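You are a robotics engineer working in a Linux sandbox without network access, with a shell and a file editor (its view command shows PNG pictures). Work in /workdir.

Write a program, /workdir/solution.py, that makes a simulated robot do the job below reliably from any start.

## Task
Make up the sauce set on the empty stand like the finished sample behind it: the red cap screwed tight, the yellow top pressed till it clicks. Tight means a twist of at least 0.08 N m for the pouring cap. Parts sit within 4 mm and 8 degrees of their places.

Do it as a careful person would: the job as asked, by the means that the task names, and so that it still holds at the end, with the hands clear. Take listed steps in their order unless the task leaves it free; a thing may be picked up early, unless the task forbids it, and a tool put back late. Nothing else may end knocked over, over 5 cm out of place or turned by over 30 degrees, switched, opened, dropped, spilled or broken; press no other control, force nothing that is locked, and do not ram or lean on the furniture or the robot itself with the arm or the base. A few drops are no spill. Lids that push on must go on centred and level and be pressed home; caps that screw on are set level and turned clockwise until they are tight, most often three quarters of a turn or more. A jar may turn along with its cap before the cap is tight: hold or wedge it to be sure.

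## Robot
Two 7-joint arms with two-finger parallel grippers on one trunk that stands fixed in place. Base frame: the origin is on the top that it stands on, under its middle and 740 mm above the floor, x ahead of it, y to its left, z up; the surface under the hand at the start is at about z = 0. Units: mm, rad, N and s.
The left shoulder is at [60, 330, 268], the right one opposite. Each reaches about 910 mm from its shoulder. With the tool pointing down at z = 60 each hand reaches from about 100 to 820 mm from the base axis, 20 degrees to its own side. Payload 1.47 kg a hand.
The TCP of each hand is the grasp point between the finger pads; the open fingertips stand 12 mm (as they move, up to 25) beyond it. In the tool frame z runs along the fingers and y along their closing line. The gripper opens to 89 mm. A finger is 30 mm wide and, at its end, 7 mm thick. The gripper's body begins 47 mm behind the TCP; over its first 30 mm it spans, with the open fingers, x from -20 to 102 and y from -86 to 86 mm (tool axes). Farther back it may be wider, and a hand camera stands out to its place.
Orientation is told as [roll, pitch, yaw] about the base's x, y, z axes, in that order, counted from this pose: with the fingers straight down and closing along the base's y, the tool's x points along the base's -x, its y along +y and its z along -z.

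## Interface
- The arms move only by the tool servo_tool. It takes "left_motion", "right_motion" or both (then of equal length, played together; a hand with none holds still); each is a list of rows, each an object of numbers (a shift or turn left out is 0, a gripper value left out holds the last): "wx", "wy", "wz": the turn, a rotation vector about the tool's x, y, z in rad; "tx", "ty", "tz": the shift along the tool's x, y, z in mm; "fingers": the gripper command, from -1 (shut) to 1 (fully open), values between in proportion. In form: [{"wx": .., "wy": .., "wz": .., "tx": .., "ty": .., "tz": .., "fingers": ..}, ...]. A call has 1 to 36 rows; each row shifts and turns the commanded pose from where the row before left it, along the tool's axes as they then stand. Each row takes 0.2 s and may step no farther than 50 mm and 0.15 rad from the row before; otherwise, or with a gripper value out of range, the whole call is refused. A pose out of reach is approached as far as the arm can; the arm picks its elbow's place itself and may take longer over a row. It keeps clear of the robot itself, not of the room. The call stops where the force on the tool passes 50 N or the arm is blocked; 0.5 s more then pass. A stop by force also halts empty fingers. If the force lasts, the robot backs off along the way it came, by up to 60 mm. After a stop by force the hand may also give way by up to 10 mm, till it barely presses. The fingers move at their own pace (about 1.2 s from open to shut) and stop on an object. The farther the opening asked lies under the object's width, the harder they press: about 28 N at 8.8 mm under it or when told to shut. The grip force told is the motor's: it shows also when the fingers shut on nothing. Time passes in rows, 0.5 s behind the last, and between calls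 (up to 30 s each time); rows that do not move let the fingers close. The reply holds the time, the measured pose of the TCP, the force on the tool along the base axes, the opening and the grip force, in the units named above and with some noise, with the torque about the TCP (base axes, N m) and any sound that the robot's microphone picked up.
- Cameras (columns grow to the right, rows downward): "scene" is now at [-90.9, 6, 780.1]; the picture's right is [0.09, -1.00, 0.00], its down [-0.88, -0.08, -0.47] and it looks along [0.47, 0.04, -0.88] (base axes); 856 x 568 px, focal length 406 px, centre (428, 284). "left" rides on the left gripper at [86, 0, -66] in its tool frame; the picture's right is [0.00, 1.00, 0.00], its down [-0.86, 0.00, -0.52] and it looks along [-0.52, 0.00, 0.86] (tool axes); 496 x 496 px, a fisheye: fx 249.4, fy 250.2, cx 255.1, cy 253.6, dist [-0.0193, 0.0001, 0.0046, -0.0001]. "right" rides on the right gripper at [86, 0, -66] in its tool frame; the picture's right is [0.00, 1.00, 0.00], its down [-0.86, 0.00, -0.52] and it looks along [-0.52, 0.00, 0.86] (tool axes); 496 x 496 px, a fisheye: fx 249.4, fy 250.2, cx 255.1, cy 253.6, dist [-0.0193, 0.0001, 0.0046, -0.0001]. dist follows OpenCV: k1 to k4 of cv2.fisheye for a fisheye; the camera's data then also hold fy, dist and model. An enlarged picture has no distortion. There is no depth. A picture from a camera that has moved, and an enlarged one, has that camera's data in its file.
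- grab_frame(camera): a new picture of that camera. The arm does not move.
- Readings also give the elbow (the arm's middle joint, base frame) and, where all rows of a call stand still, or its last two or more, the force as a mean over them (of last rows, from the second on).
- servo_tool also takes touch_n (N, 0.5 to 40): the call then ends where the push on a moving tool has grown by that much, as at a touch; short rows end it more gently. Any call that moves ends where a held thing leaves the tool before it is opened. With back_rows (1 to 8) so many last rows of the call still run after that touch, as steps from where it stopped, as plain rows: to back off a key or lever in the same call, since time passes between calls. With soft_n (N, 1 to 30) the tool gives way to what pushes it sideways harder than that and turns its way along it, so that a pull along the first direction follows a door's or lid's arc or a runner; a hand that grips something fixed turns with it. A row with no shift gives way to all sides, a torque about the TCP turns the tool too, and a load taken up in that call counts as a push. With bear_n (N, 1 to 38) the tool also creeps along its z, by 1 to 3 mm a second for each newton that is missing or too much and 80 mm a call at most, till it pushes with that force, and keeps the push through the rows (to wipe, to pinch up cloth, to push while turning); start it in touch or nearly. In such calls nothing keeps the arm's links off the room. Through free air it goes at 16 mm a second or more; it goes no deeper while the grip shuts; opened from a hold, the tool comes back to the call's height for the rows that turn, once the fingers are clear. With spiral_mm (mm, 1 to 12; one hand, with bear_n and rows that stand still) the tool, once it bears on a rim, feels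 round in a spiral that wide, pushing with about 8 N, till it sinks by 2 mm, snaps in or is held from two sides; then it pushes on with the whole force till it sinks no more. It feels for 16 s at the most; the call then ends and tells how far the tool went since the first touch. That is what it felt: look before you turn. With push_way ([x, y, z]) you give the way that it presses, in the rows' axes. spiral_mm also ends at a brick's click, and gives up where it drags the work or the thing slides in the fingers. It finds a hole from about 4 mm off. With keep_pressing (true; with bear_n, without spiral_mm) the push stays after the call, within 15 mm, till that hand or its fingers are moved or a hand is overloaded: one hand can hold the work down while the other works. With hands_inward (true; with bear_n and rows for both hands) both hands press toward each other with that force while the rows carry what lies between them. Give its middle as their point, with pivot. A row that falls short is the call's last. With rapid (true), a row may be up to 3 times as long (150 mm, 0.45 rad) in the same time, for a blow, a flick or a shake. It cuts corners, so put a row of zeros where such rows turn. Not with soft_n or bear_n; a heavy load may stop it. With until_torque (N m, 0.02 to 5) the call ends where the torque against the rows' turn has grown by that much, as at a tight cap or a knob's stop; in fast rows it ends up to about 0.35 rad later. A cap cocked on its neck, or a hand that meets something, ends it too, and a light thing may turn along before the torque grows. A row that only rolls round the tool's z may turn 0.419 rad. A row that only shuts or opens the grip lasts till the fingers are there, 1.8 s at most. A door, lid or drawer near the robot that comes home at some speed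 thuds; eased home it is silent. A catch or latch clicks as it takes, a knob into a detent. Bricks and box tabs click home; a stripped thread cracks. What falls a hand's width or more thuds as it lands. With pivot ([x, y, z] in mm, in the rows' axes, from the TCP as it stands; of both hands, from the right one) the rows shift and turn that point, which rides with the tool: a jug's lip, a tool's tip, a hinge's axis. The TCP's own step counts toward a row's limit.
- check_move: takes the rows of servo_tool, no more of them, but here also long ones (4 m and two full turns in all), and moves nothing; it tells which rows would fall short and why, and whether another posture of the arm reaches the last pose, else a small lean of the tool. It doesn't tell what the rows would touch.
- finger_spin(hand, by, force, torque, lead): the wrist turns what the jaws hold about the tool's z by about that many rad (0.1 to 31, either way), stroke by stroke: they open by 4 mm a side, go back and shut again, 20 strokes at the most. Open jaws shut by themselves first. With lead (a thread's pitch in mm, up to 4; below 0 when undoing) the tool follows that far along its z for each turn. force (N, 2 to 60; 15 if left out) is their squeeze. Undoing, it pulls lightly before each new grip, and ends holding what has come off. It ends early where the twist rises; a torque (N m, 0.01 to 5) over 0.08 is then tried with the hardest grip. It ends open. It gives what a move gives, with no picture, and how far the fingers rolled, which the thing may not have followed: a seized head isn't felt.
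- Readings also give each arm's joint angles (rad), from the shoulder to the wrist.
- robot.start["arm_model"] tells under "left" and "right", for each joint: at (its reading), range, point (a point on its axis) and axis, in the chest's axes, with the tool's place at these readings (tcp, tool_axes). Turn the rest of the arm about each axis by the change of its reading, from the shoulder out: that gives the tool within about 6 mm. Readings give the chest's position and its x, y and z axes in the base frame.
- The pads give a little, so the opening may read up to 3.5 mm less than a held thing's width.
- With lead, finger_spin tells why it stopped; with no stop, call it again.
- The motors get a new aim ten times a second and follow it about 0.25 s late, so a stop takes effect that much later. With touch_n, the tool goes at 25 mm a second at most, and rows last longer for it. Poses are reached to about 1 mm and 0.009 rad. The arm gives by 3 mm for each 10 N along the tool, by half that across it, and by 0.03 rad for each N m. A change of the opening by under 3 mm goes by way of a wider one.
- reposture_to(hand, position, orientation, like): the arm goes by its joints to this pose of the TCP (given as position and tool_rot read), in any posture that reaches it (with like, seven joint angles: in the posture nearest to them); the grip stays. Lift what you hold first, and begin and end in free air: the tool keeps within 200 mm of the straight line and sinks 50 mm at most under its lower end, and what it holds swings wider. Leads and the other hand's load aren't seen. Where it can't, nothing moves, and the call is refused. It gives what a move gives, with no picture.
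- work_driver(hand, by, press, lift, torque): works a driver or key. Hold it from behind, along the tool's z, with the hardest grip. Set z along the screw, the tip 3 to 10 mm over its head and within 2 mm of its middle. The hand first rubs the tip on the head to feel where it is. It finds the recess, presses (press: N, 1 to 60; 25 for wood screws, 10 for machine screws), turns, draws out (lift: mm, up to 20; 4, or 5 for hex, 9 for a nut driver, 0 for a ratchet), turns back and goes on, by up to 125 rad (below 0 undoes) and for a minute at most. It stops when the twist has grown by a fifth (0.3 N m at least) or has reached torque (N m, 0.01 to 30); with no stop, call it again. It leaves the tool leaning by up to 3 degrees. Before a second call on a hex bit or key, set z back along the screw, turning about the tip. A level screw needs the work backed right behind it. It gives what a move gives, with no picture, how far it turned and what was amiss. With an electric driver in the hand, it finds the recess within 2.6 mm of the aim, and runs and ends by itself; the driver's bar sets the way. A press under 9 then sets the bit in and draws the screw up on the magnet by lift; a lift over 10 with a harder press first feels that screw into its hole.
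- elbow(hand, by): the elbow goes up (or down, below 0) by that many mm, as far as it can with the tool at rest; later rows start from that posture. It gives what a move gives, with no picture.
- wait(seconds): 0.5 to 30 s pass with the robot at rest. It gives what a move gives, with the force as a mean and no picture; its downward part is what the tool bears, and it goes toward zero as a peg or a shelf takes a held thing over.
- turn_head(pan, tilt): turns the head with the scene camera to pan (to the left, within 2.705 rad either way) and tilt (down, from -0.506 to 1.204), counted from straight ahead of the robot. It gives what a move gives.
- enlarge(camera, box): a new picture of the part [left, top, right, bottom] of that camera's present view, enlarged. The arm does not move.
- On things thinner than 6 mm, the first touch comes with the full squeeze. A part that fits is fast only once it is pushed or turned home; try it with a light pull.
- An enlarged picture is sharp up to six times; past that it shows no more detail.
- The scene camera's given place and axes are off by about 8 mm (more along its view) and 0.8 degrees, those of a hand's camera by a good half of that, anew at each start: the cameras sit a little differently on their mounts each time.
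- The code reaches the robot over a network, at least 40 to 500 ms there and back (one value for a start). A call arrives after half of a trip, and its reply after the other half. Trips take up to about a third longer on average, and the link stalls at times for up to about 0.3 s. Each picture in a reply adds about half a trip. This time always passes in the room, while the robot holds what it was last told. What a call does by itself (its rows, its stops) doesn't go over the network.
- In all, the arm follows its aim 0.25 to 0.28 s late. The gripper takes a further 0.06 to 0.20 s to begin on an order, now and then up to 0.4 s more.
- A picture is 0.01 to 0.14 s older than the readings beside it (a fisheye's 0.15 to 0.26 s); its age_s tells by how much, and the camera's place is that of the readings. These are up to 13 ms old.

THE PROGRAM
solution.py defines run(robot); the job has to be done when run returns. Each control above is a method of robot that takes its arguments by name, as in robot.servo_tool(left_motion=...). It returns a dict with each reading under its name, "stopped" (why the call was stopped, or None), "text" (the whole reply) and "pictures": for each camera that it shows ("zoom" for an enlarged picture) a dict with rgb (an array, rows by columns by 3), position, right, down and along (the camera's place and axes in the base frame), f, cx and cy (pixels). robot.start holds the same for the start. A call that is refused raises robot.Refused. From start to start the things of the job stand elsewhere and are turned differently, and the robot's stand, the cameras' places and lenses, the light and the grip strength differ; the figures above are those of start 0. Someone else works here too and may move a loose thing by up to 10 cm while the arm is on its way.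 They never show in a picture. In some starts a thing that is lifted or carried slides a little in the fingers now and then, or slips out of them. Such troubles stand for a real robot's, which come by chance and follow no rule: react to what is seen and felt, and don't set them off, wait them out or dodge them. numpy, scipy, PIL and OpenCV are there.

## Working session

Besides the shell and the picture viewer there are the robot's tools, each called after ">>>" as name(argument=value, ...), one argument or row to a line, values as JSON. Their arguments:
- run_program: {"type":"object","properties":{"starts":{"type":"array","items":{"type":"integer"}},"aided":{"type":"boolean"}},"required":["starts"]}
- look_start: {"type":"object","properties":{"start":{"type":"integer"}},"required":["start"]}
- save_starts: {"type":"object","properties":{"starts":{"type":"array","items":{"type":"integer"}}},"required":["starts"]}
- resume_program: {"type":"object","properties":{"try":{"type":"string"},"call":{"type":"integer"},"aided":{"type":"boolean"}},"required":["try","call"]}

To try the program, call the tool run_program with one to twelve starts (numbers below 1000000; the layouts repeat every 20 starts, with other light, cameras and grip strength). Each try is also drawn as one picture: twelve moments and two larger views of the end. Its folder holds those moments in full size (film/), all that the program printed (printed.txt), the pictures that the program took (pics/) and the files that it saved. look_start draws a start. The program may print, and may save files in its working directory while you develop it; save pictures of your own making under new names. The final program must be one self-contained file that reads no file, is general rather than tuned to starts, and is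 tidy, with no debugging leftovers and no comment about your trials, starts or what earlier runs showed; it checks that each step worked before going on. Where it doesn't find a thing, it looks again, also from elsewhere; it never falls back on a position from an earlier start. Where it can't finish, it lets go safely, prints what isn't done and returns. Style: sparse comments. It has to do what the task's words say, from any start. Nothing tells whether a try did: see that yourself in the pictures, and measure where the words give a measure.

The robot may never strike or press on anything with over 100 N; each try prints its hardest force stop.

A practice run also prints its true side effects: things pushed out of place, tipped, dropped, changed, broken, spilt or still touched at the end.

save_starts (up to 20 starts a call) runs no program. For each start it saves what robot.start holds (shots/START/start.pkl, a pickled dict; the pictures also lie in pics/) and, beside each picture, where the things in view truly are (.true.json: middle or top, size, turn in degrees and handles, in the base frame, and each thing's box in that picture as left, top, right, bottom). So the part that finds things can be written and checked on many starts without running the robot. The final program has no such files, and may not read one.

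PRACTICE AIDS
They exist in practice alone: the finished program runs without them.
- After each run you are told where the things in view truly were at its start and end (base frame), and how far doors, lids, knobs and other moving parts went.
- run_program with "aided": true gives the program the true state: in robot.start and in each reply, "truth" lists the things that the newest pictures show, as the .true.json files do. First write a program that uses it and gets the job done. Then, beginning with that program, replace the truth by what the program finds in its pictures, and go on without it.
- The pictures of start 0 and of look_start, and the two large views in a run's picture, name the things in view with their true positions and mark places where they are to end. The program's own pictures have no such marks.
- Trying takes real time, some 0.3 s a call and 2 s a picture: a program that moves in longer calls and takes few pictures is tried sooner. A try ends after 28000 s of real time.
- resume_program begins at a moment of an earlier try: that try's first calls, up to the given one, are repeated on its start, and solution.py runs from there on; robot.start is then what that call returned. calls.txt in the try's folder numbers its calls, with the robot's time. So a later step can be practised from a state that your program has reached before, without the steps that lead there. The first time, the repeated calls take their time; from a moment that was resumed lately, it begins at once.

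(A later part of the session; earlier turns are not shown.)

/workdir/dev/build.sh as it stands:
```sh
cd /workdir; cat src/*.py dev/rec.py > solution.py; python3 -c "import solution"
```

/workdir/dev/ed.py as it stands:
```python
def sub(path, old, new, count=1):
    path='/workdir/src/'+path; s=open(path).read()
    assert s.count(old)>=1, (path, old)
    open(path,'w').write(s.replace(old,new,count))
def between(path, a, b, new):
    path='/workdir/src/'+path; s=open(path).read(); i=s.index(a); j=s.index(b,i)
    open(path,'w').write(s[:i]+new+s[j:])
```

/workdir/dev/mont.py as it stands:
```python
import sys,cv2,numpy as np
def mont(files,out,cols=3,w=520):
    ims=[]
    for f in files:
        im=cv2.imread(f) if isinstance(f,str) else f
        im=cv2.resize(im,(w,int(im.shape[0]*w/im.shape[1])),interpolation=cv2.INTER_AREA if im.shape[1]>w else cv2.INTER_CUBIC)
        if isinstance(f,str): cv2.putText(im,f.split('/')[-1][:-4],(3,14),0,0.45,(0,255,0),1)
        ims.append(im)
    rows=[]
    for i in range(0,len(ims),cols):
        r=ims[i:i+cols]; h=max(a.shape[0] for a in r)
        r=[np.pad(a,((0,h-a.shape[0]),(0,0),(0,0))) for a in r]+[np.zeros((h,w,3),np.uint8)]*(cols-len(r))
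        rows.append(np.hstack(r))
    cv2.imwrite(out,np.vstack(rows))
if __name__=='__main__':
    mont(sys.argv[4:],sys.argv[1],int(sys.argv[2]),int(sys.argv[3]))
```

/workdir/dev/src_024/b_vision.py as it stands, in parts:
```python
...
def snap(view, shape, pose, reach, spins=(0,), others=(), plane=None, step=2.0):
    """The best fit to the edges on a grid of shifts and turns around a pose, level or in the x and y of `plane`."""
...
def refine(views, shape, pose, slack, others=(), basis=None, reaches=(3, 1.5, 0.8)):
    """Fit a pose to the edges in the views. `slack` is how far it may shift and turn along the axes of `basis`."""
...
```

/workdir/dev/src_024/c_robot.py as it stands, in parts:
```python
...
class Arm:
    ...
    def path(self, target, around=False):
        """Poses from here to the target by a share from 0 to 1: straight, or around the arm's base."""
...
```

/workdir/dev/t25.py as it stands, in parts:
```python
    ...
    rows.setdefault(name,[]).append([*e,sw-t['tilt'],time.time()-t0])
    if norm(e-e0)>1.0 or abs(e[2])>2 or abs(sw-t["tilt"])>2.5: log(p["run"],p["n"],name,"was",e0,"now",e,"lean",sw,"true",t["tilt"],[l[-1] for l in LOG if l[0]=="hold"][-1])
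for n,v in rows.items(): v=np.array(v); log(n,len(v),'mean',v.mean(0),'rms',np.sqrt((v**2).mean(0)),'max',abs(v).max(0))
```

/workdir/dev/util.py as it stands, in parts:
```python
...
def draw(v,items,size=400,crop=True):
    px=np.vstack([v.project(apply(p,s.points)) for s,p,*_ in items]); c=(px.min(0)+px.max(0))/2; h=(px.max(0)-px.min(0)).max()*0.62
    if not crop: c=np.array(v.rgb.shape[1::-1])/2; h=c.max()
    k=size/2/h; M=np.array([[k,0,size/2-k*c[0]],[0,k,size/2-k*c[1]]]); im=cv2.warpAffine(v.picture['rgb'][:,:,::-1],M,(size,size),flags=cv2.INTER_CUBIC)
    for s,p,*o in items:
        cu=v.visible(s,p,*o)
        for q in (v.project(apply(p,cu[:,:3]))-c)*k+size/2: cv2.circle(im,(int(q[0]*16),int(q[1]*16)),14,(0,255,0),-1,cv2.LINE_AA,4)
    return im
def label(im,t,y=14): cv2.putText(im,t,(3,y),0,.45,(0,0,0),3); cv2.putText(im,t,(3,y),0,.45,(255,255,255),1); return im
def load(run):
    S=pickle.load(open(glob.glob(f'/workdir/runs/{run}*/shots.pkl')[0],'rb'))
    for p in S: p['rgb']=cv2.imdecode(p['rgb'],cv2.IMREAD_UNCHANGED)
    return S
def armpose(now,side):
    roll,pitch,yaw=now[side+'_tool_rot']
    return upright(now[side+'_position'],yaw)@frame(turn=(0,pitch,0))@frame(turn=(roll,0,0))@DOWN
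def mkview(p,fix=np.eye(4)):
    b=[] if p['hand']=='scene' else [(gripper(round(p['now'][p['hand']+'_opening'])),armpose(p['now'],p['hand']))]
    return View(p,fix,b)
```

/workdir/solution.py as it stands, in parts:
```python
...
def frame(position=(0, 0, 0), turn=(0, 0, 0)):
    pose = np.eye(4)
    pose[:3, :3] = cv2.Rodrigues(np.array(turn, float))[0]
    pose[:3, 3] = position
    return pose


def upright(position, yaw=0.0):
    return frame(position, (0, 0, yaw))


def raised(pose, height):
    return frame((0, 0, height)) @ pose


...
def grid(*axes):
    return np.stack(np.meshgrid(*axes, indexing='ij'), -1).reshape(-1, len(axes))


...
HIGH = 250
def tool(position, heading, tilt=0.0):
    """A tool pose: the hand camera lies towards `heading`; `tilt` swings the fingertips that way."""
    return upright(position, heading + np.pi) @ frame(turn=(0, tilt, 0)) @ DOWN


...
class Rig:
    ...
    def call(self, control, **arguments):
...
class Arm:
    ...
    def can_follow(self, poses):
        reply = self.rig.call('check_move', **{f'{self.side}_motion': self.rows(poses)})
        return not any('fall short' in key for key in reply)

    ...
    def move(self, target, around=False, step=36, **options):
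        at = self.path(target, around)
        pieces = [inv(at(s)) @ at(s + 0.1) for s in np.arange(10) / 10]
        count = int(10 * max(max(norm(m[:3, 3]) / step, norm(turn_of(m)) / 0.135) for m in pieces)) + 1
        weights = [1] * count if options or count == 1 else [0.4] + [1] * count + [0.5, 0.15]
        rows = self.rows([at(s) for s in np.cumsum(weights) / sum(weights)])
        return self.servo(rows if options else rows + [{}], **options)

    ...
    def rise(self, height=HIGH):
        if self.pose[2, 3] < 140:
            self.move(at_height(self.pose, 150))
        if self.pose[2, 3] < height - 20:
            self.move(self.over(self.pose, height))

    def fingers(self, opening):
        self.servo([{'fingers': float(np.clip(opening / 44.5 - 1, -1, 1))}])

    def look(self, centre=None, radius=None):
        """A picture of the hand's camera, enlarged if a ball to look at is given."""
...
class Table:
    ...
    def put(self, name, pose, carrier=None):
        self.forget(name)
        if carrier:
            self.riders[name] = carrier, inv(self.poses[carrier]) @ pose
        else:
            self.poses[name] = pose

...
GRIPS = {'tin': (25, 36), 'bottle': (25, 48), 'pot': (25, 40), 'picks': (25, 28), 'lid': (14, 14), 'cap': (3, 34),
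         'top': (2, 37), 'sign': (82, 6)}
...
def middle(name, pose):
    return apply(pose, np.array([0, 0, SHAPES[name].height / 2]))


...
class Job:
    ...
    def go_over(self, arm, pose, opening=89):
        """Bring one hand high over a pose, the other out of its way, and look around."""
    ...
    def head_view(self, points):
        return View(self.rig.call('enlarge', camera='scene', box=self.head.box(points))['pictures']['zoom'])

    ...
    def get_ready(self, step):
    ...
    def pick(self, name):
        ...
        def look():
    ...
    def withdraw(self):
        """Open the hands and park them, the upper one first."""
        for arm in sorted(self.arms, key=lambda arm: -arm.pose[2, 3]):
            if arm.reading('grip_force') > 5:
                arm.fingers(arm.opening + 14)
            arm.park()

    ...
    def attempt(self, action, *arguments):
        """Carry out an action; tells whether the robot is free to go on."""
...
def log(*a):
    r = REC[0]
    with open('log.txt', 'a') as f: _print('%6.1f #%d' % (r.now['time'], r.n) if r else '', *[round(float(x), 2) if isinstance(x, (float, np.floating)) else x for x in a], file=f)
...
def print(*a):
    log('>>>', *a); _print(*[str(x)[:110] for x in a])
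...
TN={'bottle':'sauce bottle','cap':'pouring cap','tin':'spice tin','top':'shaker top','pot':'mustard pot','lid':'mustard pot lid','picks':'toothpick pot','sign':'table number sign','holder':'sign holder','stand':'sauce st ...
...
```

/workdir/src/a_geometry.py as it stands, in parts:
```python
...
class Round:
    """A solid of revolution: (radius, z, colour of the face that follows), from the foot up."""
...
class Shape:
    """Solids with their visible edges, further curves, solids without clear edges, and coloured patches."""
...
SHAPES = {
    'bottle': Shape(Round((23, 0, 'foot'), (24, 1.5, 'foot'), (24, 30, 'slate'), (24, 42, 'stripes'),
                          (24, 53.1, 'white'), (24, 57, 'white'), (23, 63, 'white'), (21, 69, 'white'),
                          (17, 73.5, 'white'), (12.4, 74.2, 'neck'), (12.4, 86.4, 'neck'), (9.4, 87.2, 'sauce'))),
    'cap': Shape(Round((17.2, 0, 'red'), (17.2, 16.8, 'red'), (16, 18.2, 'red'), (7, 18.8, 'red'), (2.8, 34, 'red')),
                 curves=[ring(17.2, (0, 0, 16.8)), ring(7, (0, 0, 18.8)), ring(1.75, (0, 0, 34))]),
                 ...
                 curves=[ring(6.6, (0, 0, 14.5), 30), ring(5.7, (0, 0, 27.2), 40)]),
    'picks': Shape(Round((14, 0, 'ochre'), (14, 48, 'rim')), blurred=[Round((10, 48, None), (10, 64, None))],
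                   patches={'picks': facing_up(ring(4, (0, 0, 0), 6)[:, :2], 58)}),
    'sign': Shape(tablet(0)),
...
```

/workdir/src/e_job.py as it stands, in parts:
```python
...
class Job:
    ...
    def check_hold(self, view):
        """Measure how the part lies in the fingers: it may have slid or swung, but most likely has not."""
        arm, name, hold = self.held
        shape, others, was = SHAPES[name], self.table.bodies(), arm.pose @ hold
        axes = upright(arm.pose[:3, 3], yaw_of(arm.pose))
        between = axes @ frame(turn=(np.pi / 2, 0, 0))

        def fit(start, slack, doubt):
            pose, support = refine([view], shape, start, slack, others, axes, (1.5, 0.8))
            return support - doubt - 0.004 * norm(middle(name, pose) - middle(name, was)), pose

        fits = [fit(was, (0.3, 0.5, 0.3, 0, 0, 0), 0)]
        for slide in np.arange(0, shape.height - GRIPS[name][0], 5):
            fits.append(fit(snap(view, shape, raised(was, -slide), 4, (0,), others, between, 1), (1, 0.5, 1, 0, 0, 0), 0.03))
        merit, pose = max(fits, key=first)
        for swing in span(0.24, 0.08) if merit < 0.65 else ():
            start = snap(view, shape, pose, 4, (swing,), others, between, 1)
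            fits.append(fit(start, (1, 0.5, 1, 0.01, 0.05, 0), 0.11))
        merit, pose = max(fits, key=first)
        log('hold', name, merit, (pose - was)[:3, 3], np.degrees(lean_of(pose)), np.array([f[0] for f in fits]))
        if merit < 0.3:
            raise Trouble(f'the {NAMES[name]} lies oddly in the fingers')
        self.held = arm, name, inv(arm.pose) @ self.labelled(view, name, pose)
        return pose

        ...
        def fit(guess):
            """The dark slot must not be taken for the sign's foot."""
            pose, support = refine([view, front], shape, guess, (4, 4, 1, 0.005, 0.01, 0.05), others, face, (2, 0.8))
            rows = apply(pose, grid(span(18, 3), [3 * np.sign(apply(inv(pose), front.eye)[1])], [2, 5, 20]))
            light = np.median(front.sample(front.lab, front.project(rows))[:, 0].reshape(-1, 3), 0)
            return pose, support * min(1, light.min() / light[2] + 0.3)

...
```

```bash
cd /workdir && python3 - <<'E'
import sys; sys.path.insert(0,'dev')
from ed import *
sub('e_job.py',"others, axes, (1.5, 0.8))","others, axes, (2, 1.2, 0.8))")
sub('e_job.py',"(0.3, 0.5, 0.3, 0, 0, 0)","(0.3, 0.7, 0.3, 0, 0, 0)")
sub('e_job.py',"(1, 0.5, 1, 0, 0, 0), 0.03","(1, 1, 1, 0, 0, 0), 0.03")
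sub('e_job.py',"(1, 0.5, 1, 0.01, 0.05, 0), 0.11","(1, 1, 1, 0.01, 0.05, 0), 0.12")
E
sed -i 's/norm(e-e0)>1.0/norm(e-e0)>1.8/' dev/t25.py; export OMP_NUM_THREADS=1 OPENBLAS_NUM_THREADS=1; (python3 dev/t25.py lid,cap,top,pot > /tmp/a.txt &  python3 dev/t25.py bottle,tin,picks > /tmp/b.txt; wait); cat /tmp/a.txt /tmp/b.txt | cut -c1-200
```

```text
020_start0 161 lid was [ 1.1   0.99 -0.1 ] now [-0.48 -0.17  0.99] lean 0.13 true 0 [0.63 0.64 0.64 0.58 0.51 0.55 0.55 0.55 0.57 0.56 0.56]
020_start10 115 pot was [-0.71 -1.51  0.11] now [ 1.24 -0.91 -0.44] lean 0.19 true 0 [0.59 0.56 0.56 0.13 0.1  0.09 0.32 0.41 0.45 0.49 0.49 0.24 0.22]
020_start11 240 lid was [-0.65 -1.09 -0.4 ] now [0.59 0.39 0.26] lean 0.08 true 0 [0.61 0.66 0.66 0.31]
020_start11 416 cap was [ 2.03 -1.21 -0.61] now [1.13 0.68 0.23] lean 0.37 true 0 [ 0.43  0.33  0.33  0.09  0.02  0.03  0.05 -0.1   0.34  0.35  0.61  0.61  0.6   0.31  0.21]
020_start13 203 lid was [ 1.32  0.63 -0.1 ] now [-0.97 -0.59  0.43] lean 0.33 true 0 [0.63 0.65 0.65 0.6  0.55 0.55 0.55 0.55 0.55 0.56 0.55]
020_start13 205 lid was [ 1.91 -0.17 -1.77] now [-0.93 -0.32  0.04] lean 0.29 true 0 [0.61 0.62 0.62 0.44 0.45 0.47 0.53 0.53 0.55 0.56 0.56]
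020_start13 236 cap was [ 1.12 -0.33 -1.41] now [-0.15 -0.97  0.48] lean 0.06 true 0 [ 0.76  0.73  0.73  0.3   0.16  0.14  0.14 -0.  ]
020_start3 236 cap was [ 1.59 -0.2  -0.39] now [-0.24  0.22  0.12] lean 0.37 true 0 [0.79 0.76 0.76 0.76 0.25 0.04 0.04 0.03]
024_start41 182 lid was [1.6  0.88 0.1 ] now [-1.31 -0.19  0.15] lean 0.11 true 0 [0.49 0.65 0.65 0.58]
024_start41 184 lid was [-0.19 -0.7  -0.72] now [-0.59 -0.49 -0.77] lean 0.1 true 5 [0.61 0.59 0.59 0.39 0.48 0.48 0.49 0.54 0.54 0.53 0.52]
024_start41 212 cap was [ 0.61  0.9  -0.1 ] now [-1.53 -0.5   0.4 ] lean 0.31 true 0 [0.8  0.77 0.77 0.28 0.06 0.03 0.03 0.02]
024_start41 336 top was [-1.79 -0.34 -0.5 ] now [-0.03  0.49 -0.67] lean 0.35 true 0 [0.75 0.72 0.72 0.19]
024_start43 252 cap was [ 0.8  -0.12 -0.6 ] now [-0.27  1.07  0.35] lean 0.16 true 0 [ 0.77  0.75  0.75  0.32 -0.01 -0.01  0.02 -0.01]
024_start48 248 lid was [ 1.96  1.32 -1.81] now [-0.59  1.41  0.04] lean 0.34 true 0 [0.68 0.71 0.72 0.62]
024_start48 250 lid was [ 1.22  0.61 -1.48] now [-0.96  1.32  0.17] lean 0.17 true 0 [0.65 0.67 0.65 0.52]
024_start48 254 lid was [ 1.84  1.11 -0.83] now [-0.66  1.28  0.76] lean 0.17 true 0 [0.64 0.66 0.64 0.47]
024_start48 286 cap was [ 1.49  2.48 -0.61] now [-0.67  1.6   0.01] lean 0.25 true 0 [ 0.68  0.64  0.64  0.25  0.06  0.07  0.07 -0.07]
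024_start55 384 top was [ 0.2   0.16 -0.96] now [-1.16  0.23  0.59] lean 0.08 true 1 [0.78 0.75 0.75 0.75]
024_start56 246 cap was [ 0.53 -0.93 -0.5 ] now [-0.51  0.64 -0.05] lean 0.26 true 0 [0.77 0.74 0.74 0.29 0.02 0.04 0.04 0.03]
024_start57 125 pot was [1.5  0.45 1.8 ] now [ 0.93  1.   -0.27] lean 0.29 true 0 [0.48 0.7  0.7  0.7  0.35 0.28]
024_start57 127 pot was [1.49 0.27 1.99] now [ 0.77  0.82 -0.46] lean 0.21 true 0 [0.38 0.66 0.66 0.59 0.36 0.24]
024_start58 218 lid was [ 1.68 -0.37  0.2 ] now [-1.4  -0.29  0.72] lean 0.16 true 0 [0.65 0.67 0.67 0.62]
024_start58 220 lid was [ 1.44 -0.94 -2.33] now [-1.91 -0.6   0.21] lean 0.17 true 0 [0.58 0.62 0.58 0.38 0.45 0.5  0.53 0.54 0.51 0.53 0.51]
024_start58 227 lid was [ 4.82 -0.41 -2.03] now [-0.06 -0.39 -1.38] lean 0.26 true 5 [0.05 0.56 0.56 0.47 0.45 0.45 0.47 0.55 0.55 0.53 0.54]
024_start59 202 lid was [-1.67  0.3   0.5 ] now [-0.27 -0.07  1.64] lean 0.06 true 0 [0.59 0.65 0.65 0.25]
024_start59 204 lid was [-0.67  0.01  2.99] now [-0.59 -0.07  2.75] lean 0.06 true 0 [0.6  0.59 0.59 0.42 0.42 0.49 0.49 0.49 0.48 0.49 0.44]
024_start59 235 cap was [-0.44 -1.56  0.21] now [ 0.2  -0.29  1.48] lean 0.36 true 0 [ 0.81  0.78  0.79  0.3   0.03  0.03  0.06 -0.1 ]
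pot 58 mean [ 0.4   0.11 -0.01  0.13  0.62] rms [0.9  0.73 0.33 0.32 0.66] max [2.28 1.83 0.74 0.77 0.95]
lid 45 mean [-0.32  0.11  0.47 -0.14  0.42] rms [0.65 0.59 0.86 1.06 0.46] max [1.91 1.41 2.75 4.9  0.68]
top 61 mean [-0.33 -0.05 -0.    0.09  0.19] rms [0.7  0.72 0.38 0.37 0.2 ] max [1.94 2.83 1.15 0.94 0.49]
cap 53 mean [0.09 0.26 0.25 0.17 0.46] rms [0.86 0.77 0.46 0.3  0.47] max [1.79 2.21 1.51 0.77 0.83]
020_start10 184 picks was [ 0.42 -0.3   0.1 ] now [ 1.13 -0.29 -1.95] lean 0.13 true 0 [0.73 0.76 0.76 0.76 0.32 0.32 0.32 0.31 0.48]
020_start11 59 tin was [1.   1.29 0.2 ] now [ 0.09 -0.76  0.54] lean 0.74 true 0 [ 0.41  0.34  0.4   0.18  0.18  0.08  0.05  0.   -0.04  0.15  0.34  0.42  0.45  0.3   0.2   0.14]
020_start11 153 picks was [ 0.71 -0.74 -2.37] now [ 0.56 -0.5  -2.14] lean 0.17 true 0 [0.8  0.77 0.77 0.51 0.43 0.44 0.43 0.35 0.52]
020_start3 175 picks was [ 0.09 -0.5   1.1 ] now [ 1.71 -0.51 -1.36] lean 0.24 true 0 [0.72 0.88 0.88 0.83 0.28 0.21 0.18 0.17 0.14]
020_start3 177 picks was [-0.29  0.2   0.19] now [ 1.09  0.34 -1.41] lean 0.36 true 0 [0.8  0.81 0.81 0.75 0.24 0.35 0.35 0.35 0.43]
024_start41 54 tin was [ 0.07  0.62 -0.2 ] now [-1.08 -0.95 -0.27] lean 0.06 true 0 [0.67 0.38 0.38 0.25 0.25 0.13 0.07 0.03 0.02]
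024_start41 151 picks was [0.6  2.21 0.7 ] now [ 0.06 -0.15 -0.54] lean 0.38 true 0 [0.25 0.33 0.33 0.31 0.17 0.16 0.1  0.08 0.11 0.3  0.29 0.5  0.68 0.26 0.17 0.14]
024_start42 54 tin was [-0.36  0.87  0.2 ] now [ 0.41 -0.77 -0.12] lean 0.36 true 0 [0.65 0.63 0.58 0.25 0.22 0.14 0.07 0.04 0.04]
024_start42 155 picks was [ 0.46 -0.69  0.2 ] now [ 1.34 -0.87 -1.95] lean 0.13 true 1 [0.78 0.84 0.84 0.84 0.82 0.17 0.18 0.2  0.19]
024_start55 161 picks was [-0.4   0.7   0.19] now [ 0.93  0.4  -1.01] lean 0.11 true 0 [0.77 0.8  0.8  0.78 0.36 0.38 0.4  0.37 0.49]
024_start56 103 bottle was [-0.25  0.04  2.59] now [-0.22 -0.59  0.66] lean 0.41 true 2 [ 0.61  0.6   0.63  0.59  0.35  0.31  0.24  0.24  0.15  0.15  0.15  0.06  0.05 -0.06  0.38  0.55  0.56  0.54  0.
024_start57 59 tin was [-0.5   0.01 -0.01] now [ 1.34  1.03 -0.58] lean 0.11 true 1 [0.54 0.5  0.5  0.09 0.14 0.14 0.07 0.07 0.05 0.24 0.31 0.43 0.42 0.42 0.27 0.17]
024_start58 188 picks was [ 0.44 -0.08  0.15] now [ 2.49 -0.6  -0.81] lean 0.3 true 0 [0.69 0.72 0.72 0.3  0.29 0.29 0.3  0.31 0.31]
tin 49 mean [ 0.07  0.1  -0.05  0.14  0.95] rms [0.76 0.74 0.44 0.31 0.99] max [1.8  2.25 1.17 0.89 1.36]
picks 54 mean [ 0.66 -0.35 -0.71  0.11  0.38] rms [0.96 0.94 0.92 0.36 0.39] max [2.49 3.4  2.14 0.87 0.7 ]
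bottle 45 mean [ 0.21  0.19 -0.37  0.16  1.42] rms [0.59 0.67 0.66 0.44 1.44] max [1.59 1.82 1.74 1.65 2.2 ]
```

```bash
cd /workdir && cat > dev/t26.py <<'E'
from util import *
ims=[]
for f in sorted(glob.glob('/tmp/held*.pkl')):
  for p in pickle.load(open(f,'rb')):
    if (p['run'],p['n']) not in [('020_start10',184),('020_start3',175),('024_start42',155),('024_start58',188),('024_start41',151),('024_start55',161)]: continue
    p['rgb']=cv2.imdecode(p['rgb'],cv2.IMREAD_UNCHANGED); n=p['held'][0]
    view=mkview(p,p['fix'][p['hand']]); was=armpose(p['now'],p['hand'])@p['held'][1]
    pose,s=refine([view],SHAPES[n],was,(2,2,.01,0,0,0),reaches=(4,3,1.5,.8))
    ims.append(label(draw(view,[(SHAPES[n],pose)],500),p['run']+' %d %.2f'%(p['n'],s)))
cv2.imwrite('dev/m.png',np.vstack([np.hstack((ims+[ims[0]*0]*3)[i:i+3]) for i in range(0,len(ims),3)]))
E
python3 dev/t26.py
```

```text
(no output)
```

View /workdir/dev/m.png

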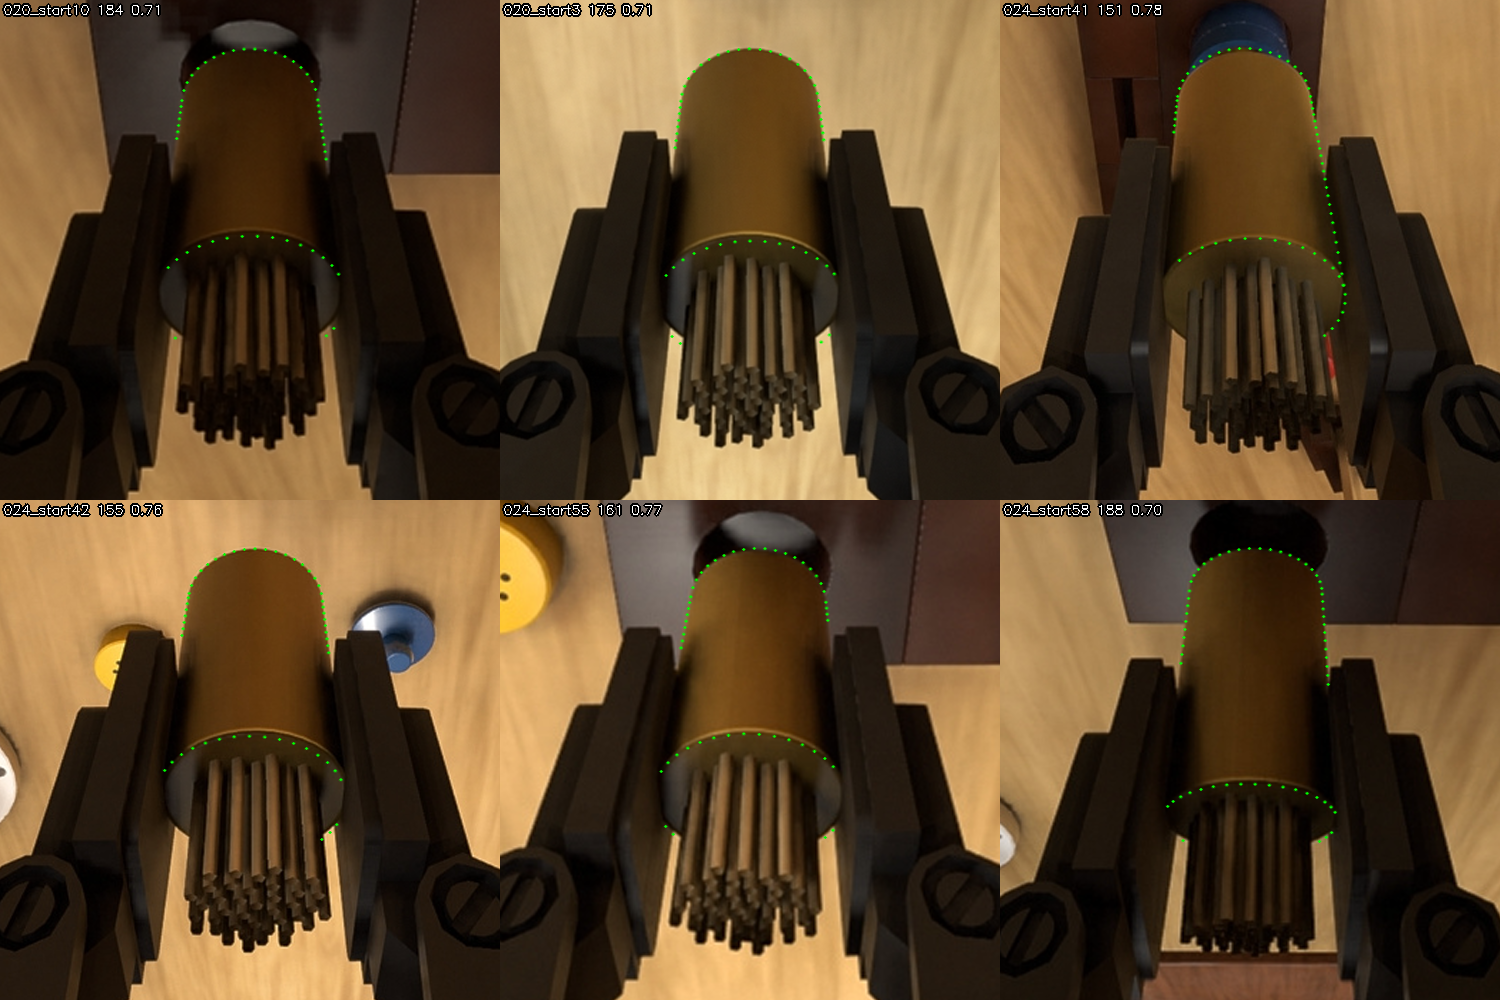

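```bash
cd /workdir && python3 - <<'E'
import sys; sys.path.insert(0,'dev')
from ed import *
sub('a_geometry.py',"""Shape(Round((14, 0, 'ochre'), (14, 48, 'rim')), blurred=[Round((10, 48, None), (10, 64, None))],
""","""Shape(Round((13.5, 0, 'ochre'), (13.9, 47.2, 'rim')), blurred=[Round((10, 47, None), (10, 65, None))],
""")
sub('e_job.py',"""        fits = [fit(was, (0.3, 0.7, 0.3, 0, 0, 0), 0)]
""","""        fits = [fit(was, (0.3, 0.7, 0.3, 0, 0, 0), 0), fit(snap(view, shape, was, 3, step=1), (0.5, 0.5, 0.3, 0, 0, 0), 0.02)]
""")
E
export OMP_NUM_THREADS=1 OPENBLAS_NUM_THREADS=1; (python3 dev/t25.py lid,cap,top,pot > /tmp/a.txt &  python3 dev/t25.py tin,picks > /tmp/b.txt; wait); tail -4 /tmp/a.txt; cat /tmp/b.txt | cut -c1-200
```

```text
pot 58 mean [ 0.4   0.11 -0.01  0.13  0.74] rms [0.9  0.73 0.33 0.32 0.77] max [2.28 1.83 0.74 0.77 1.13]
lid 45 mean [-0.3   0.11  0.45 -0.14  0.5 ] rms [0.64 0.59 0.87 1.06 0.54] max [1.91 1.39 2.75 4.9  0.86]
top 61 mean [-0.33 -0.05 -0.    0.09  0.25] rms [0.7  0.72 0.38 0.37 0.26] max [1.94 2.83 1.15 0.94 0.6 ]
cap 53 mean [0.1  0.26 0.25 0.17 0.54] rms [0.86 0.77 0.46 0.3  0.54] max [1.79 2.21 1.51 0.77 0.65]
020_start10 191 picks was [ 0.02 -0.83 -0.64] now [-1.46 -0.84  1.52] lean 0.29 true 0 [0.67 0.6  0.71 0.71 0.45 0.4  0.41 0.36 0.32 0.48]
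020_start11 59 tin was [1.   1.29 0.2 ] now [ 0.16 -1.05  0.26] lean 0.0 true 0 [ 0.41  0.57  0.34  0.4   0.18  0.18  0.08  0.05  0.   -0.04  0.01  0.32  0.42  0.47  0.48  0.27  0.21]
020_start11 153 picks was [ 0.71 -0.74 -1.87] now [-1.81 -0.5   1.29] lean 0.17 true 0 [0.62 0.62 0.71 0.7  0.46 0.43 0.44 0.41 0.34 0.52]
020_start11 163 picks was [ 0.27 -0.51 -0.6 ] now [-1.43 -0.35  1.76] lean 0.33 true 0 [0.7  0.7  0.71 0.71 0.42 0.39 0.41 0.4  0.34 0.49]
020_start11 179 picks was [ 0.13 -0.41 -0.86] now [-1.63 -0.24  2.04] lean 0.29 true 0 [0.71 0.65 0.73 0.73 0.39 0.38 0.39 0.39 0.38 0.46]
020_start6 149 picks was [ 0.73  0.11 -0.97] now [-0.88 -0.07  2.17] lean 0.13 true 0 [0.75 0.71 0.79 0.79 0.45 0.41 0.4  0.39 0.3  0.52]
020_start8 176 picks was [-0.08 -0.49 -0.24] now [-1.47 -0.47  1.79] lean 0.11 true 0 [0.68 0.66 0.7  0.7  0.27 0.28 0.29 0.29 0.27 0.38]
020_start9 134 picks was [1.77 0.43 0.19] now [0.11 0.39 1.3 ] lean 0.31 true 0 [0.82 0.79 0.78 0.78 0.16 0.19 0.14 0.14 0.13 0.06]
020_start9 136 picks was [1.06 1.13 0.41] now [-0.68  1.23  1.76] lean 0.2 true 0 [0.79 0.79 0.78 0.77 0.32 0.31 0.31 0.32 0.3  0.22]
024_start41 54 tin was [ 0.07  0.62 -0.2 ] now [-1.08 -0.95 -0.27] lean 0.06 true 0 [0.67 0.65 0.38 0.38 0.25 0.25 0.13 0.07 0.03 0.02]
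024_start41 151 picks was [0.6  2.21 1.2 ] now [-1.27 -0.23  1.23] lean 0.18 true 0 [0.3  0.77 0.3  0.27 0.27 0.19 0.17 0.09 0.09 0.03]
024_start42 54 tin was [-0.36  0.87  0.2 ] now [ 0.41 -0.77 -0.12] lean 0.36 true 0 [0.65 0.63 0.63 0.58 0.25 0.22 0.14 0.07 0.04 0.04]
024_start56 189 picks was [ 1.75 -0.3   0.9 ] now [-1.03 -0.11  1.21] lean 0.47 true 0 [0.76 0.74 0.73 0.73 0.3  0.24 0.31 0.3  0.29 0.24]
024_start57 59 tin was [-0.5   0.01 -0.01] now [ 1.34  1.03 -0.58] lean 0.11 true 1 [0.54 0.52 0.5  0.5  0.09 0.14 0.14 0.07 0.07 0.05 0.24 0.31 0.43 0.42 0.42 0.27 0.17]
024_start57 161 picks was [ 0.78 -0.03  0.  ] now [-1.1  -0.24  2.1 ] lean 0.31 true 0 [0.74 0.71 0.74 0.75 0.74 0.37 0.22 0.16 0.21 0.2 ]
024_start57 163 picks was [ 0.76 -1.01 -0.46] now [-1.12 -1.22  2.75] lean 0.24 true 0 [0.56 0.58 0.61 0.61 0.4  0.41 0.41 0.39 0.35 0.46 0.36 0.53 0.56 0.54 0.41 0.36 0.21]
024_start85 148 picks was [-0.19 -1.04 -1.72] now [-2.26 -1.27  2.62] lean 0.17 true 0 [0.59 0.54 0.62 0.59 0.43 0.36 0.38 0.35 0.37 0.56 0.45 0.4  0.49 0.51 0.51 0.43 0.43]
tin 49 mean [ 0.07  0.1  -0.05  0.12  1.09] rms [0.76 0.75 0.43 0.29 1.12] max [1.8  2.25 1.17 0.89 1.53]
picks 54 mean [-0.33 -0.28  0.93  0.11  0.45] rms [0.91 0.91 1.2  0.35 0.46] max [2.26 3.36 2.75 0.87 0.83]
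```

```bash
cd /workdir && python3 - <<'E'
import sys; sys.path.insert(0,'dev')
from ed import *
sub('a_geometry.py',"Round((13.5, 0, 'ochre'), (13.9, 47.2, 'rim'))","Round((13.8, 0, 'ochre'), (14, 47.4, 'rim'))")
E
export OMP_NUM_THREADS=1 OPENBLAS_NUM_THREADS=1; python3 dev/t25.py picks | cut -c1-150
```

```text
020_start11 196 picks was [ 0.09 -1.   -0.39] now [-0.63 -0.85  1.33] lean 0.26 true 0 [0.72 0.7  0.72 0.72 0.4  0.34 0.34 0.32 0.33 0.45]
020_start6 149 picks was [ 0.73  0.11 -0.97] now [ 0.07 -0.07  1.17] lean 0.13 true 0 [0.79 0.78 0.79 0.79 0.36 0.41 0.39 0.38 0.28 0.52]
024_start41 151 picks was [0.6  2.21 1.2 ] now [-0.96 -0.29  1.37] lean 0.18 true 0 [0.26 0.77 0.28 0.28 0.24 0.2  0.15 0.09 0.08 0.03]
024_start48 209 picks was [ 1.12 -3.7   0.01] now [-0.4  -3.48  2.18] lean 0.19 true 1 [0.62 0.6  0.62 0.63 0.42 0.26 0.33 0.33 0.31 0.43 0.33 0.44 0.
024_start56 187 picks was [2.51 0.5  0.23] now [0.57 0.28 0.97] lean 0.28 true 0 [ 0.75  0.73  0.71  0.71  0.06  0.08  0.08  0.05  0.01 -0.02]
024_start56 189 picks was [ 1.75 -0.3   0.9 ] now [-0.28 -0.03  0.9 ] lean 0.47 true 0 [0.77 0.75 0.74 0.74 0.34 0.23 0.3  0.31 0.29 0.23]
picks 54 mean [ 0.13 -0.35  0.53  0.11  0.44] rms [0.61 0.95 0.87 0.35 0.45] max [2.05 3.48 2.18 0.87 0.76]
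```

```bash
cd /workdir && cat > dev/p_drop.py <<'E'

def _work(self):
    seed=int(abs(self.rig.robot.start['left_position'][0])*10)%1000; rng=np.random.default_rng(seed)
    height=[40,70,100,130][seed%4]
    for name in ('top','cap','lid','picks','pot','tin','bottle','sign'):
        try:
            self.get_ready(name); self.pick(name); arm,_,hold=self.held
            tilt=rng.choice([0.15,0.4,0.7])*rng.choice([-1,1]); p=raised(arm.pose,height-25)
            arm.move(p); q=p@frame(turn=(0,tilt,0))
            if arm.can_follow([q]): arm.move(q)
            else: tilt=0
            self.held=self.table.in_hand=None; arm.fingers(GRIPS[name][1]+14); self.rig.call('wait',seconds=1.0)
            arm.rise(); arm.look(); t=self.rig.robot.T[TN[name]]
            log('DROP',name,height,tilt,np.array(t['centre'])-middle(name,self.source[0]),'z',t['centre'][2],'tilt',t['tilt'])
            arm.look(np.array(t['centre']),80)
            self.table.put(name,upright((*t['centre'][:2],0))); self.table.riders[name]=('stand',inv(self.table.poses['stand'])@self.table.poses.pop(name))
        except Trouble as e: print(e); self.attempt(self.recover)
    self.rig.robot.tag='after'
    for x, y, heading in ((300, 330, 0.5), (210, 100, 0.3), (430, 180, -0.6)):
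        for arm in self.arms: self.go_over(arm, tool((x, y * arm.outward, HIGH), heading * arm.outward))
    self.withdraw(); self.head_view(grid([100, 660], [-400, 400], [0, 120]))
Job.work=_work
E
sh dev/build.sh; cat dev/p_drop.py >> solution.py; python3 -c "import solution"
```

```text
(no output)
```

>>> run_program(
  starts=[0,1,2,3,6,7],
  aided=true,
)

```text
start 0: the program ran to its end; ended at 454 s after 262 calls; force stops 0; side effects: none; picture: runs/025_start0/film.png
truly, at the start (base frame, mm): sauce stand middle [340.0, 87.0, 15.0], turned -84.0 degrees; sauce bottle middle [260.0, -216.0, 44.0], turned 34.0 degrees; spice tin middle [353.0, 323.0, 31.0], turned 80.0 degrees; mustard pot middle [434.0, -171.0, 23.0], turned -32.0 degrees; toothpick pot middle [469.0, 266.0, 33.0], turned -18.0 degrees; table number sign middle [261.0, 344.0, 66.0], turned -68.0 degrees; mustard pot lid middle [476.0, 98.0, 14.0], turned -76.0 degrees; pouring cap middle [213.0, 164.0, 17.0], turned -40.0 degrees; shaker top middle [178.0, -215.0, 7.0], turned 169.0 degrees; sample mustard pot lid middle [564.0, 30.0, 63.0], turned -90.0 degrees; sample toothpick pot middle [564.0, -30.0, 43.0], turned -90.0 degrees; sample pouring cap middle [564.0, 162.0, 101.0], turned -90.0 degrees; sample shaker top middle [564.0, 94.0, 69.0], turned 0.0 degrees; sample mustard pot middle [564.0, 30.0, 33.0], turned -90.0 degrees; sign holder middle [261.0, 344.0, 12.0], turned -68.0 degrees; sample card middle [580.0, -180.0, 35.0], turned -90.0 degrees
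truly, at the end (base frame, mm): sauce stand middle [340.0, 87.0, 15.0], turned -84.0 degrees; sauce bottle middle [294.0, -241.0, 23.0], turned 14.0 degrees; spice tin middle [368.0, 325.0, 18.0], turned 92.0 degrees; mustard pot middle [451.0, -95.0, 20.0], turned -11.0 degrees; toothpick pot middle [541.0, 265.0, 14.0], turned -95.0 degrees; table number sign middle [250.0, 368.0, 31.0], turned 126.0 degrees; mustard pot lid middle [473.0, 106.0, 14.0], turned -80.0 degrees; pouring cap middle [142.0, 146.0, 17.0], turned -33.0 degrees; shaker top middle [176.0, -220.0, 7.0], turned 165.0 degrees; sign holder middle [258.0, 343.0, 12.0], turned -69.0 degrees; divider middle [90.0, -890.0, 36.0], turned -90.0 degrees; divider holder middle [90.0, -890.0, 11.0], turned -90.0 degrees
Not done: screw, click

start 1: the program ran to its end; ended at 380 s after 254 calls; force stops 0; side effects: none; picture: runs/025_start1/film.png
truly, at the start (base frame, mm): sauce stand middle [289.0, 34.0, 15.0], turned -104.0 degrees; sauce bottle middle [408.0, -193.0, 44.0], turned -84.0 degrees; spice tin middle [430.0, 351.0, 31.0], turned 158.0 degrees; mustard pot middle [196.0, -164.0, 23.0], turned 95.0 degrees; toothpick pot middle [457.0, 149.0, 33.0], turned -32.0 degrees; table number sign middle [271.0, 356.0, 66.0], turned -87.0 degrees; mustard pot lid middle [430.0, 27.0, 14.0], turned -66.0 degrees; pouring cap middle [279.0, 250.0, 17.0], turned -61.0 degrees; shaker top middle [292.0, -254.0, 7.0], turned 59.0 degrees; sample mustard pot lid middle [564.0, -20.0, 63.0], turned -90.0 degrees; sample toothpick pot middle [564.0, -80.0, 43.0], turned -90.0 degrees; sample shaker top middle [564.0, 44.0, 69.0], turned 0.0 degrees; sample mustard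 pot middle [564.0, -20.0, 33.0], turned -90.0 degrees; sample table number sign middle [614.0, 20.0, 68.0], turned -90.0 degrees; sample spice tin middle [564.0, 44.0, 41.0], turned 0.0 degrees; sample pouring cap middle [564.0, 112.0, 101.0], turned -90.0 degrees
truly, at the end (base frame, mm): sauce stand middle [289.0, 34.0, 15.0], turned -104.0 degrees; sauce bottle middle [424.0, -166.0, 23.0], turned -27.0 degrees; spice tin middle [369.0, 352.0, 18.0], turned 86.0 degrees; mustard pot middle [236.0, -221.0, 20.0], turned 41.0 degrees; toothpick pot middle [434.0, 147.0, 14.0], turned -76.0 degrees; table number sign middle [268.0, 469.0, 23.0], turned 167.0 degrees; mustard pot lid middle [430.0, 28.0, 14.0], turned -69.0 degrees; pouring cap middle [278.0, 255.0, 17.0], turned -62.0 degrees; shaker top middle [319.0, -233.0, 7.0], turned 62.0 degrees; sign holder middle [271.0, 356.0, 12.0], turned -87.0 degrees
Not done: screw, click

start 2: the program ran to its end; ended at 364 s after 257 calls; force stops 0; side effects: none; picture: runs/025_start2/film.png
truly, at the start (base frame, mm): sauce stand middle [295.0, -21.0, 15.0], turned -93.0 degrees; sauce bottle middle [202.0, -413.0, 44.0], turned 149.0 degrees; spice tin middle [422.0, 93.0, 31.0], turned -5.0 degrees; mustard pot middle [151.0, -128.0, 23.0], turned 119.0 degrees; toothpick pot middle [400.0, 14.0, 33.0], turned -11.0 degrees; table number sign middle [293.0, 282.0, 66.0], turned -93.0 degrees; mustard pot lid middle [329.0, -247.0, 14.0], turned -160.0 degrees; pouring cap middle [192.0, 195.0, 17.0], turned -161.0 degrees; shaker top middle [201.0, -257.0, 7.0], turned -92.0 degrees; sample pouring cap middle [564.0, 62.0, 101.0], turned -90.0 degrees; sample shaker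 top middle [564.0, -6.0, 69.0], turned 0.0 degrees; sample sauce bottle middle [564.0, 62.0, 54.0], turned -90.0 degrees; sample spice tin middle [564.0, -6.0, 41.0], turned 0.0 degrees; sample mustard pot lid middle [564.0, -70.0, 63.0], turned -90.0 degrees; sample table number sign middle [614.0, -30.0, 68.0], turned -90.0 degrees; sample mustard pot middle [564.0, -70.0, 33.0], turned -90.0 degrees
truly, at the end (base frame, mm): sauce stand middle [295.0, -21.0, 15.0], turned -93.0 degrees; sauce bottle middle [225.0, -427.0, 44.0], turned 142.0 degrees; spice tin middle [443.0, 102.0, 31.0], turned -1.0 degrees; mustard pot middle [106.0, -70.0, 20.0], turned 42.0 degrees; toothpick pot middle [468.0, -88.0, 14.0], turned -56.0 degrees; table number sign middle [360.0, 337.0, 3.0], turned -177.0 degrees; mustard pot lid middle [342.0, -290.0, 13.0], turned -171.0 degrees; pouring cap middle [163.0, 236.0, 17.0], turned -149.0 degrees; shaker top middle [200.0, -266.0, 7.0], turned 15.0 degrees; sign holder middle [293.0, 282.0, 12.0], turned -93.0 degrees
Not done: screw, click

start 3: the program ran to its end; ended at 380 s after 271 calls; force stops 0; side effects: none; picture: runs/025_start3/film.png
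truly, at the start (base frame, mm): sauce stand middle [301.0, -46.0, 15.0], turned -90.0 degrees; sauce bottle middle [168.0, -244.0, 44.0], turned 84.0 degrees; spice tin middle [132.0, 66.0, 31.0], turned 23.0 degrees; mustard pot middle [456.0, -111.0, 23.0], turned -95.0 degrees; toothpick pot middle [385.0, 19.0, 33.0], turned -168.0 degrees; table number sign middle [271.0, 279.0, 66.0], turned -93.0 degrees; mustard pot lid middle [441.0, 189.0, 14.0], turned -161.0 degrees; pouring cap middle [312.0, 127.0, 17.0], turned -136.0 degrees; shaker top middle [420.0, -229.0, 7.0], turned -53.0 degrees; sample pouring cap middle [564.0, 62.0, 101.0], turned -90.0 degrees; sample sauce bottle middle [564.0, 62.0, 54.0], turned -90.0 degrees; sample mustard pot lid middle [564.0, -70.0, 63.0], turned -90.0 degrees; sample toothpick pot middle [564.0, -130.0, 43.0], turned -90.0 degrees; sample shaker top middle [564.0, -6.0, 69.0], turned 0.0 degrees; sample mustard pot middle [564.0, -70.0, 33.0], turned -90.0 degrees; sample spice tin middle [564.0, -6.0, 41.0], turned 0.0 degrees
truly, at the end (base frame, mm): sauce stand middle [301.0, -46.0, 15.0], turned -90.0 degrees; sauce bottle middle [151.0, -263.0, 44.0], turned 79.0 degrees; spice tin middle [153.0, 90.0, 31.0], turned 23.0 degrees; mustard pot middle [398.0, -91.0, 20.0], turned -106.0 degrees; toothpick pot middle [390.0, 19.0, 33.0], turned -167.0 degrees; table number sign middle [271.0, 327.0, 29.0], turned 88.0 degrees; mustard pot lid middle [445.0, 188.0, 14.0], turned -153.0 degrees; pouring cap middle [305.0, 102.0, 17.0], turned -140.0 degrees; shaker top middle [439.0, -271.0, 7.0], turned -64.0 degrees; sign holder middle [270.0, 279.0, 12.0], turned -92.0 degrees
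Not done: screw, click

start 6: the program crashed; ended at 157 s after 116 calls; force stops 0; side effects: none; picture: runs/025_start6/film.png
truly, at the start (base frame, mm): sauce stand middle [283.0, -21.0, 15.0], turned -93.0 degrees; sauce bottle middle [442.0, -112.0, 44.0], turned 137.0 degrees; spice tin middle [187.0, 342.0, 31.0], turned -136.0 degrees; mustard pot middle [113.0, -212.0, 23.0], turned 65.0 degrees; toothpick pot middle [434.0, 27.0, 33.0], turned 49.0 degrees; table number sign middle [394.0, 194.0, 66.0], turned -114.0 degrees; mustard pot lid middle [136.0, -131.0, 14.0], turned 98.0 degrees; pouring cap middle [307.0, 209.0, 17.0], turned -84.0 degrees; shaker top middle [399.0, -404.0, 7.0], turned -158.0 degrees; sample toothpick pot middle [564.0, -130.0, 43.0], turned -90.0 degrees; sample mustard pot lid middle [564.0, -70.0, 63.0], turned -90.0 degrees; sample card middle [580.0, -280.0, 35.0], turned -90.0 degrees; sample mustard pot middle [564.0, -70.0, 33.0], turned -90.0 degrees; sample pouring cap middle [564.0, 62.0, 101.0], turned -90.0 degrees; sample shaker top middle [564.0, -6.0, 69.0], turned 0.0 degrees; sign holder middle [394.0, 194.0, 12.0], turned -114.0 degrees
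truly, at the end (base frame, mm): sauce stand middle [283.0, -21.0, 15.0], turned -93.0 degrees; sauce bottle middle [442.0, -112.0, 44.0], turned 137.0 degrees; spice tin middle [187.0, 342.0, 31.0], turned -136.0 degrees; mustard pot middle [113.0, -212.0, 23.0], turned 65.0 degrees; toothpick pot middle [434.0, 27.0, 33.0], turned 49.0 degrees; table number sign middle [394.0, 194.0, 66.0], turned -114.0 degrees; mustard pot lid middle [136.0, -131.0, 14.0], turned 98.0 degrees; pouring cap middle [9.0, 83.0, 17.0], turned 22.0 degrees; shaker top middle [396.0, -410.0, 7.0], turned -163.0 degrees; sign holder middle [394.0, 194.0, 12.0], turned -114.0 degrees; sample pouring cap middle [564.0, 62.0, 101.0], turned -90.0 degrees; sample sauce bottle middle [564.0, 62.0, 54.0], turned -90.0 degrees; sample shaker top middle [564.0, -6.0, 69.0], turned 0.0 degrees; sample spice tin middle [564.0, -6.0, 41.0], turned 0.0 degrees; sample sauce stand middle [580.0, -30.0, 15.0], turned -90.0 degrees; sample mustard pot lid middle [564.0, -70.0, 63.0], turned -90.0 degrees
the left arm fell short
Trouble: the left arm fell short.
Trouble: the left arm fell short.
Trouble: the left arm fell short.
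Trouble: the left arm fell short.
the left arm fell short
Trouble: the left arm fell short.
Trouble: the left arm fell short.
Trouble: the left arm fell short.
Trouble: the left arm fell short.
the left arm fell short
Trouble: the left arm fell short.
Trouble: the left arm fell short.
Trouble: the left arm fell short.
Trouble: the left arm fell short.
the left arm fell short
Trouble: the left arm fell short.
Trouble: the left arm fell short.
Trouble: the left arm fell short.
Trouble: the left arm fell short.
the left arm fell short
Trouble: the left arm fell short.
Trouble: the left arm fell short.
Trouble: the left arm fell short.
Trouble: the left arm fell short.
the left arm fell short
Trouble: the left arm fell short.
Trouble: the left arm fell short.
Trouble: the left arm fell short.
Trouble: the left arm fell short.
the left arm fell short
Trouble: the left arm fell short.
Trouble: the left arm fell short.
Trouble: the left arm fell short.
Trouble: the left arm fell short.
Traceback (most recent call last):
  File "solution.py", line 1556, in run
    try: _run(robot)
         ~~~~^^^^^^^
  File "solution.py", line 1505, in run
    job.work()
    ~~~~~~~~^^
  File "solution.py", line 1583, in _work
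    for arm in self.arms: self.go_over(arm, tool((x, y * arm.outward, HIGH), heading * arm.outward))
                          ~~~~~~~~~~~~^^^^^^^^^^^^^^^^^^^^^^^^^^^^^^^^^^^^^^^^^^^^^^^^^^^^^^^^^^^^^^
  File "solution.py", line 963, in go_over
    arm.rise()
    ~~~~~~~~^^
  File "solution.py", line 820, in rise
    self.move(at_height(self.pose, 150))
    ~~~~~~~~~^^^^^^^^^^^^^^^^^^^^^^^^^^^
  File "solution.py", line 805, in move
    return self.servo(rows if options else rows + [{}], **options)
           ~~~~~~~~~~^^^^^^^^^^^^^^^^^^^^^^^^^^^^^^^^^^^^^^^^^^^^^
  File "solution.py", line 764, in servo
    raise Trouble(f'the {self.side} arm fell short')
<run_path>.Trouble: the left arm fell short

start 7: the program ran to its end; ended at 387 s after 239 calls; force stops 0; side effects: none; picture: runs/025_start7/film.png
truly, at the start (base frame, mm): sauce stand middle [311.0, -2.0, 15.0], turned -90.0 degrees; sauce bottle middle [74.0, -111.0, 44.0], turned 108.0 degrees; spice tin middle [344.0, 287.0, 31.0], turned 108.0 degrees; mustard pot middle [420.0, -73.0, 23.0], turned 55.0 degrees; toothpick pot middle [473.0, 187.0, 33.0], turned -64.0 degrees; table number sign middle [247.0, 233.0, 66.0], turned -86.0 degrees; mustard pot lid middle [366.0, 184.0, 14.0], turned 26.0 degrees; pouring cap middle [203.0, 107.0, 17.0], turned -71.0 degrees; shaker top middle [274.0, -271.0, 7.0], turned 80.0 degrees; sample mustard pot lid middle [564.0, -70.0, 63.0], turned -90.0 degrees; sample toothpick pot middle [564.0, -130.0, 43.0], turned -90.0 degrees; sample shaker top middle [564.0, -6.0, 69.0], turned 0.0 degrees; sample mustard pot middle [564.0, -70.0, 33.0], turned -90.0 degrees; sample table number sign middle [614.0, -30.0, 68.0], turned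 -90.0 degrees; sample pouring cap middle [564.0, 62.0, 101.0], turned -90.0 degrees; sample spice tin middle [564.0, -6.0, 41.0], turned 0.0 degrees
truly, at the end (base frame, mm): sauce stand middle [311.0, -2.0, 15.0], turned -90.0 degrees; sauce bottle middle [123.0, -63.0, 23.0], turned 133.0 degrees; spice tin middle [349.0, 384.0, 31.0], turned 110.0 degrees; mustard pot middle [475.0, -11.0, 23.0], turned -130.0 degrees; toothpick pot middle [476.0, 242.0, 14.0], turned -5.0 degrees; table number sign middle [248.0, 238.0, 31.0], turned -89.0 degrees; mustard pot lid middle [372.0, 193.0, 14.0], turned 27.0 degrees; pouring cap middle [165.0, 101.0, 17.0], turned -76.0 degrees; shaker top middle [252.0, -275.0, 7.0], turned 83.0 degrees
the spice tin is not where it was
Not done: tin, screw, click
```

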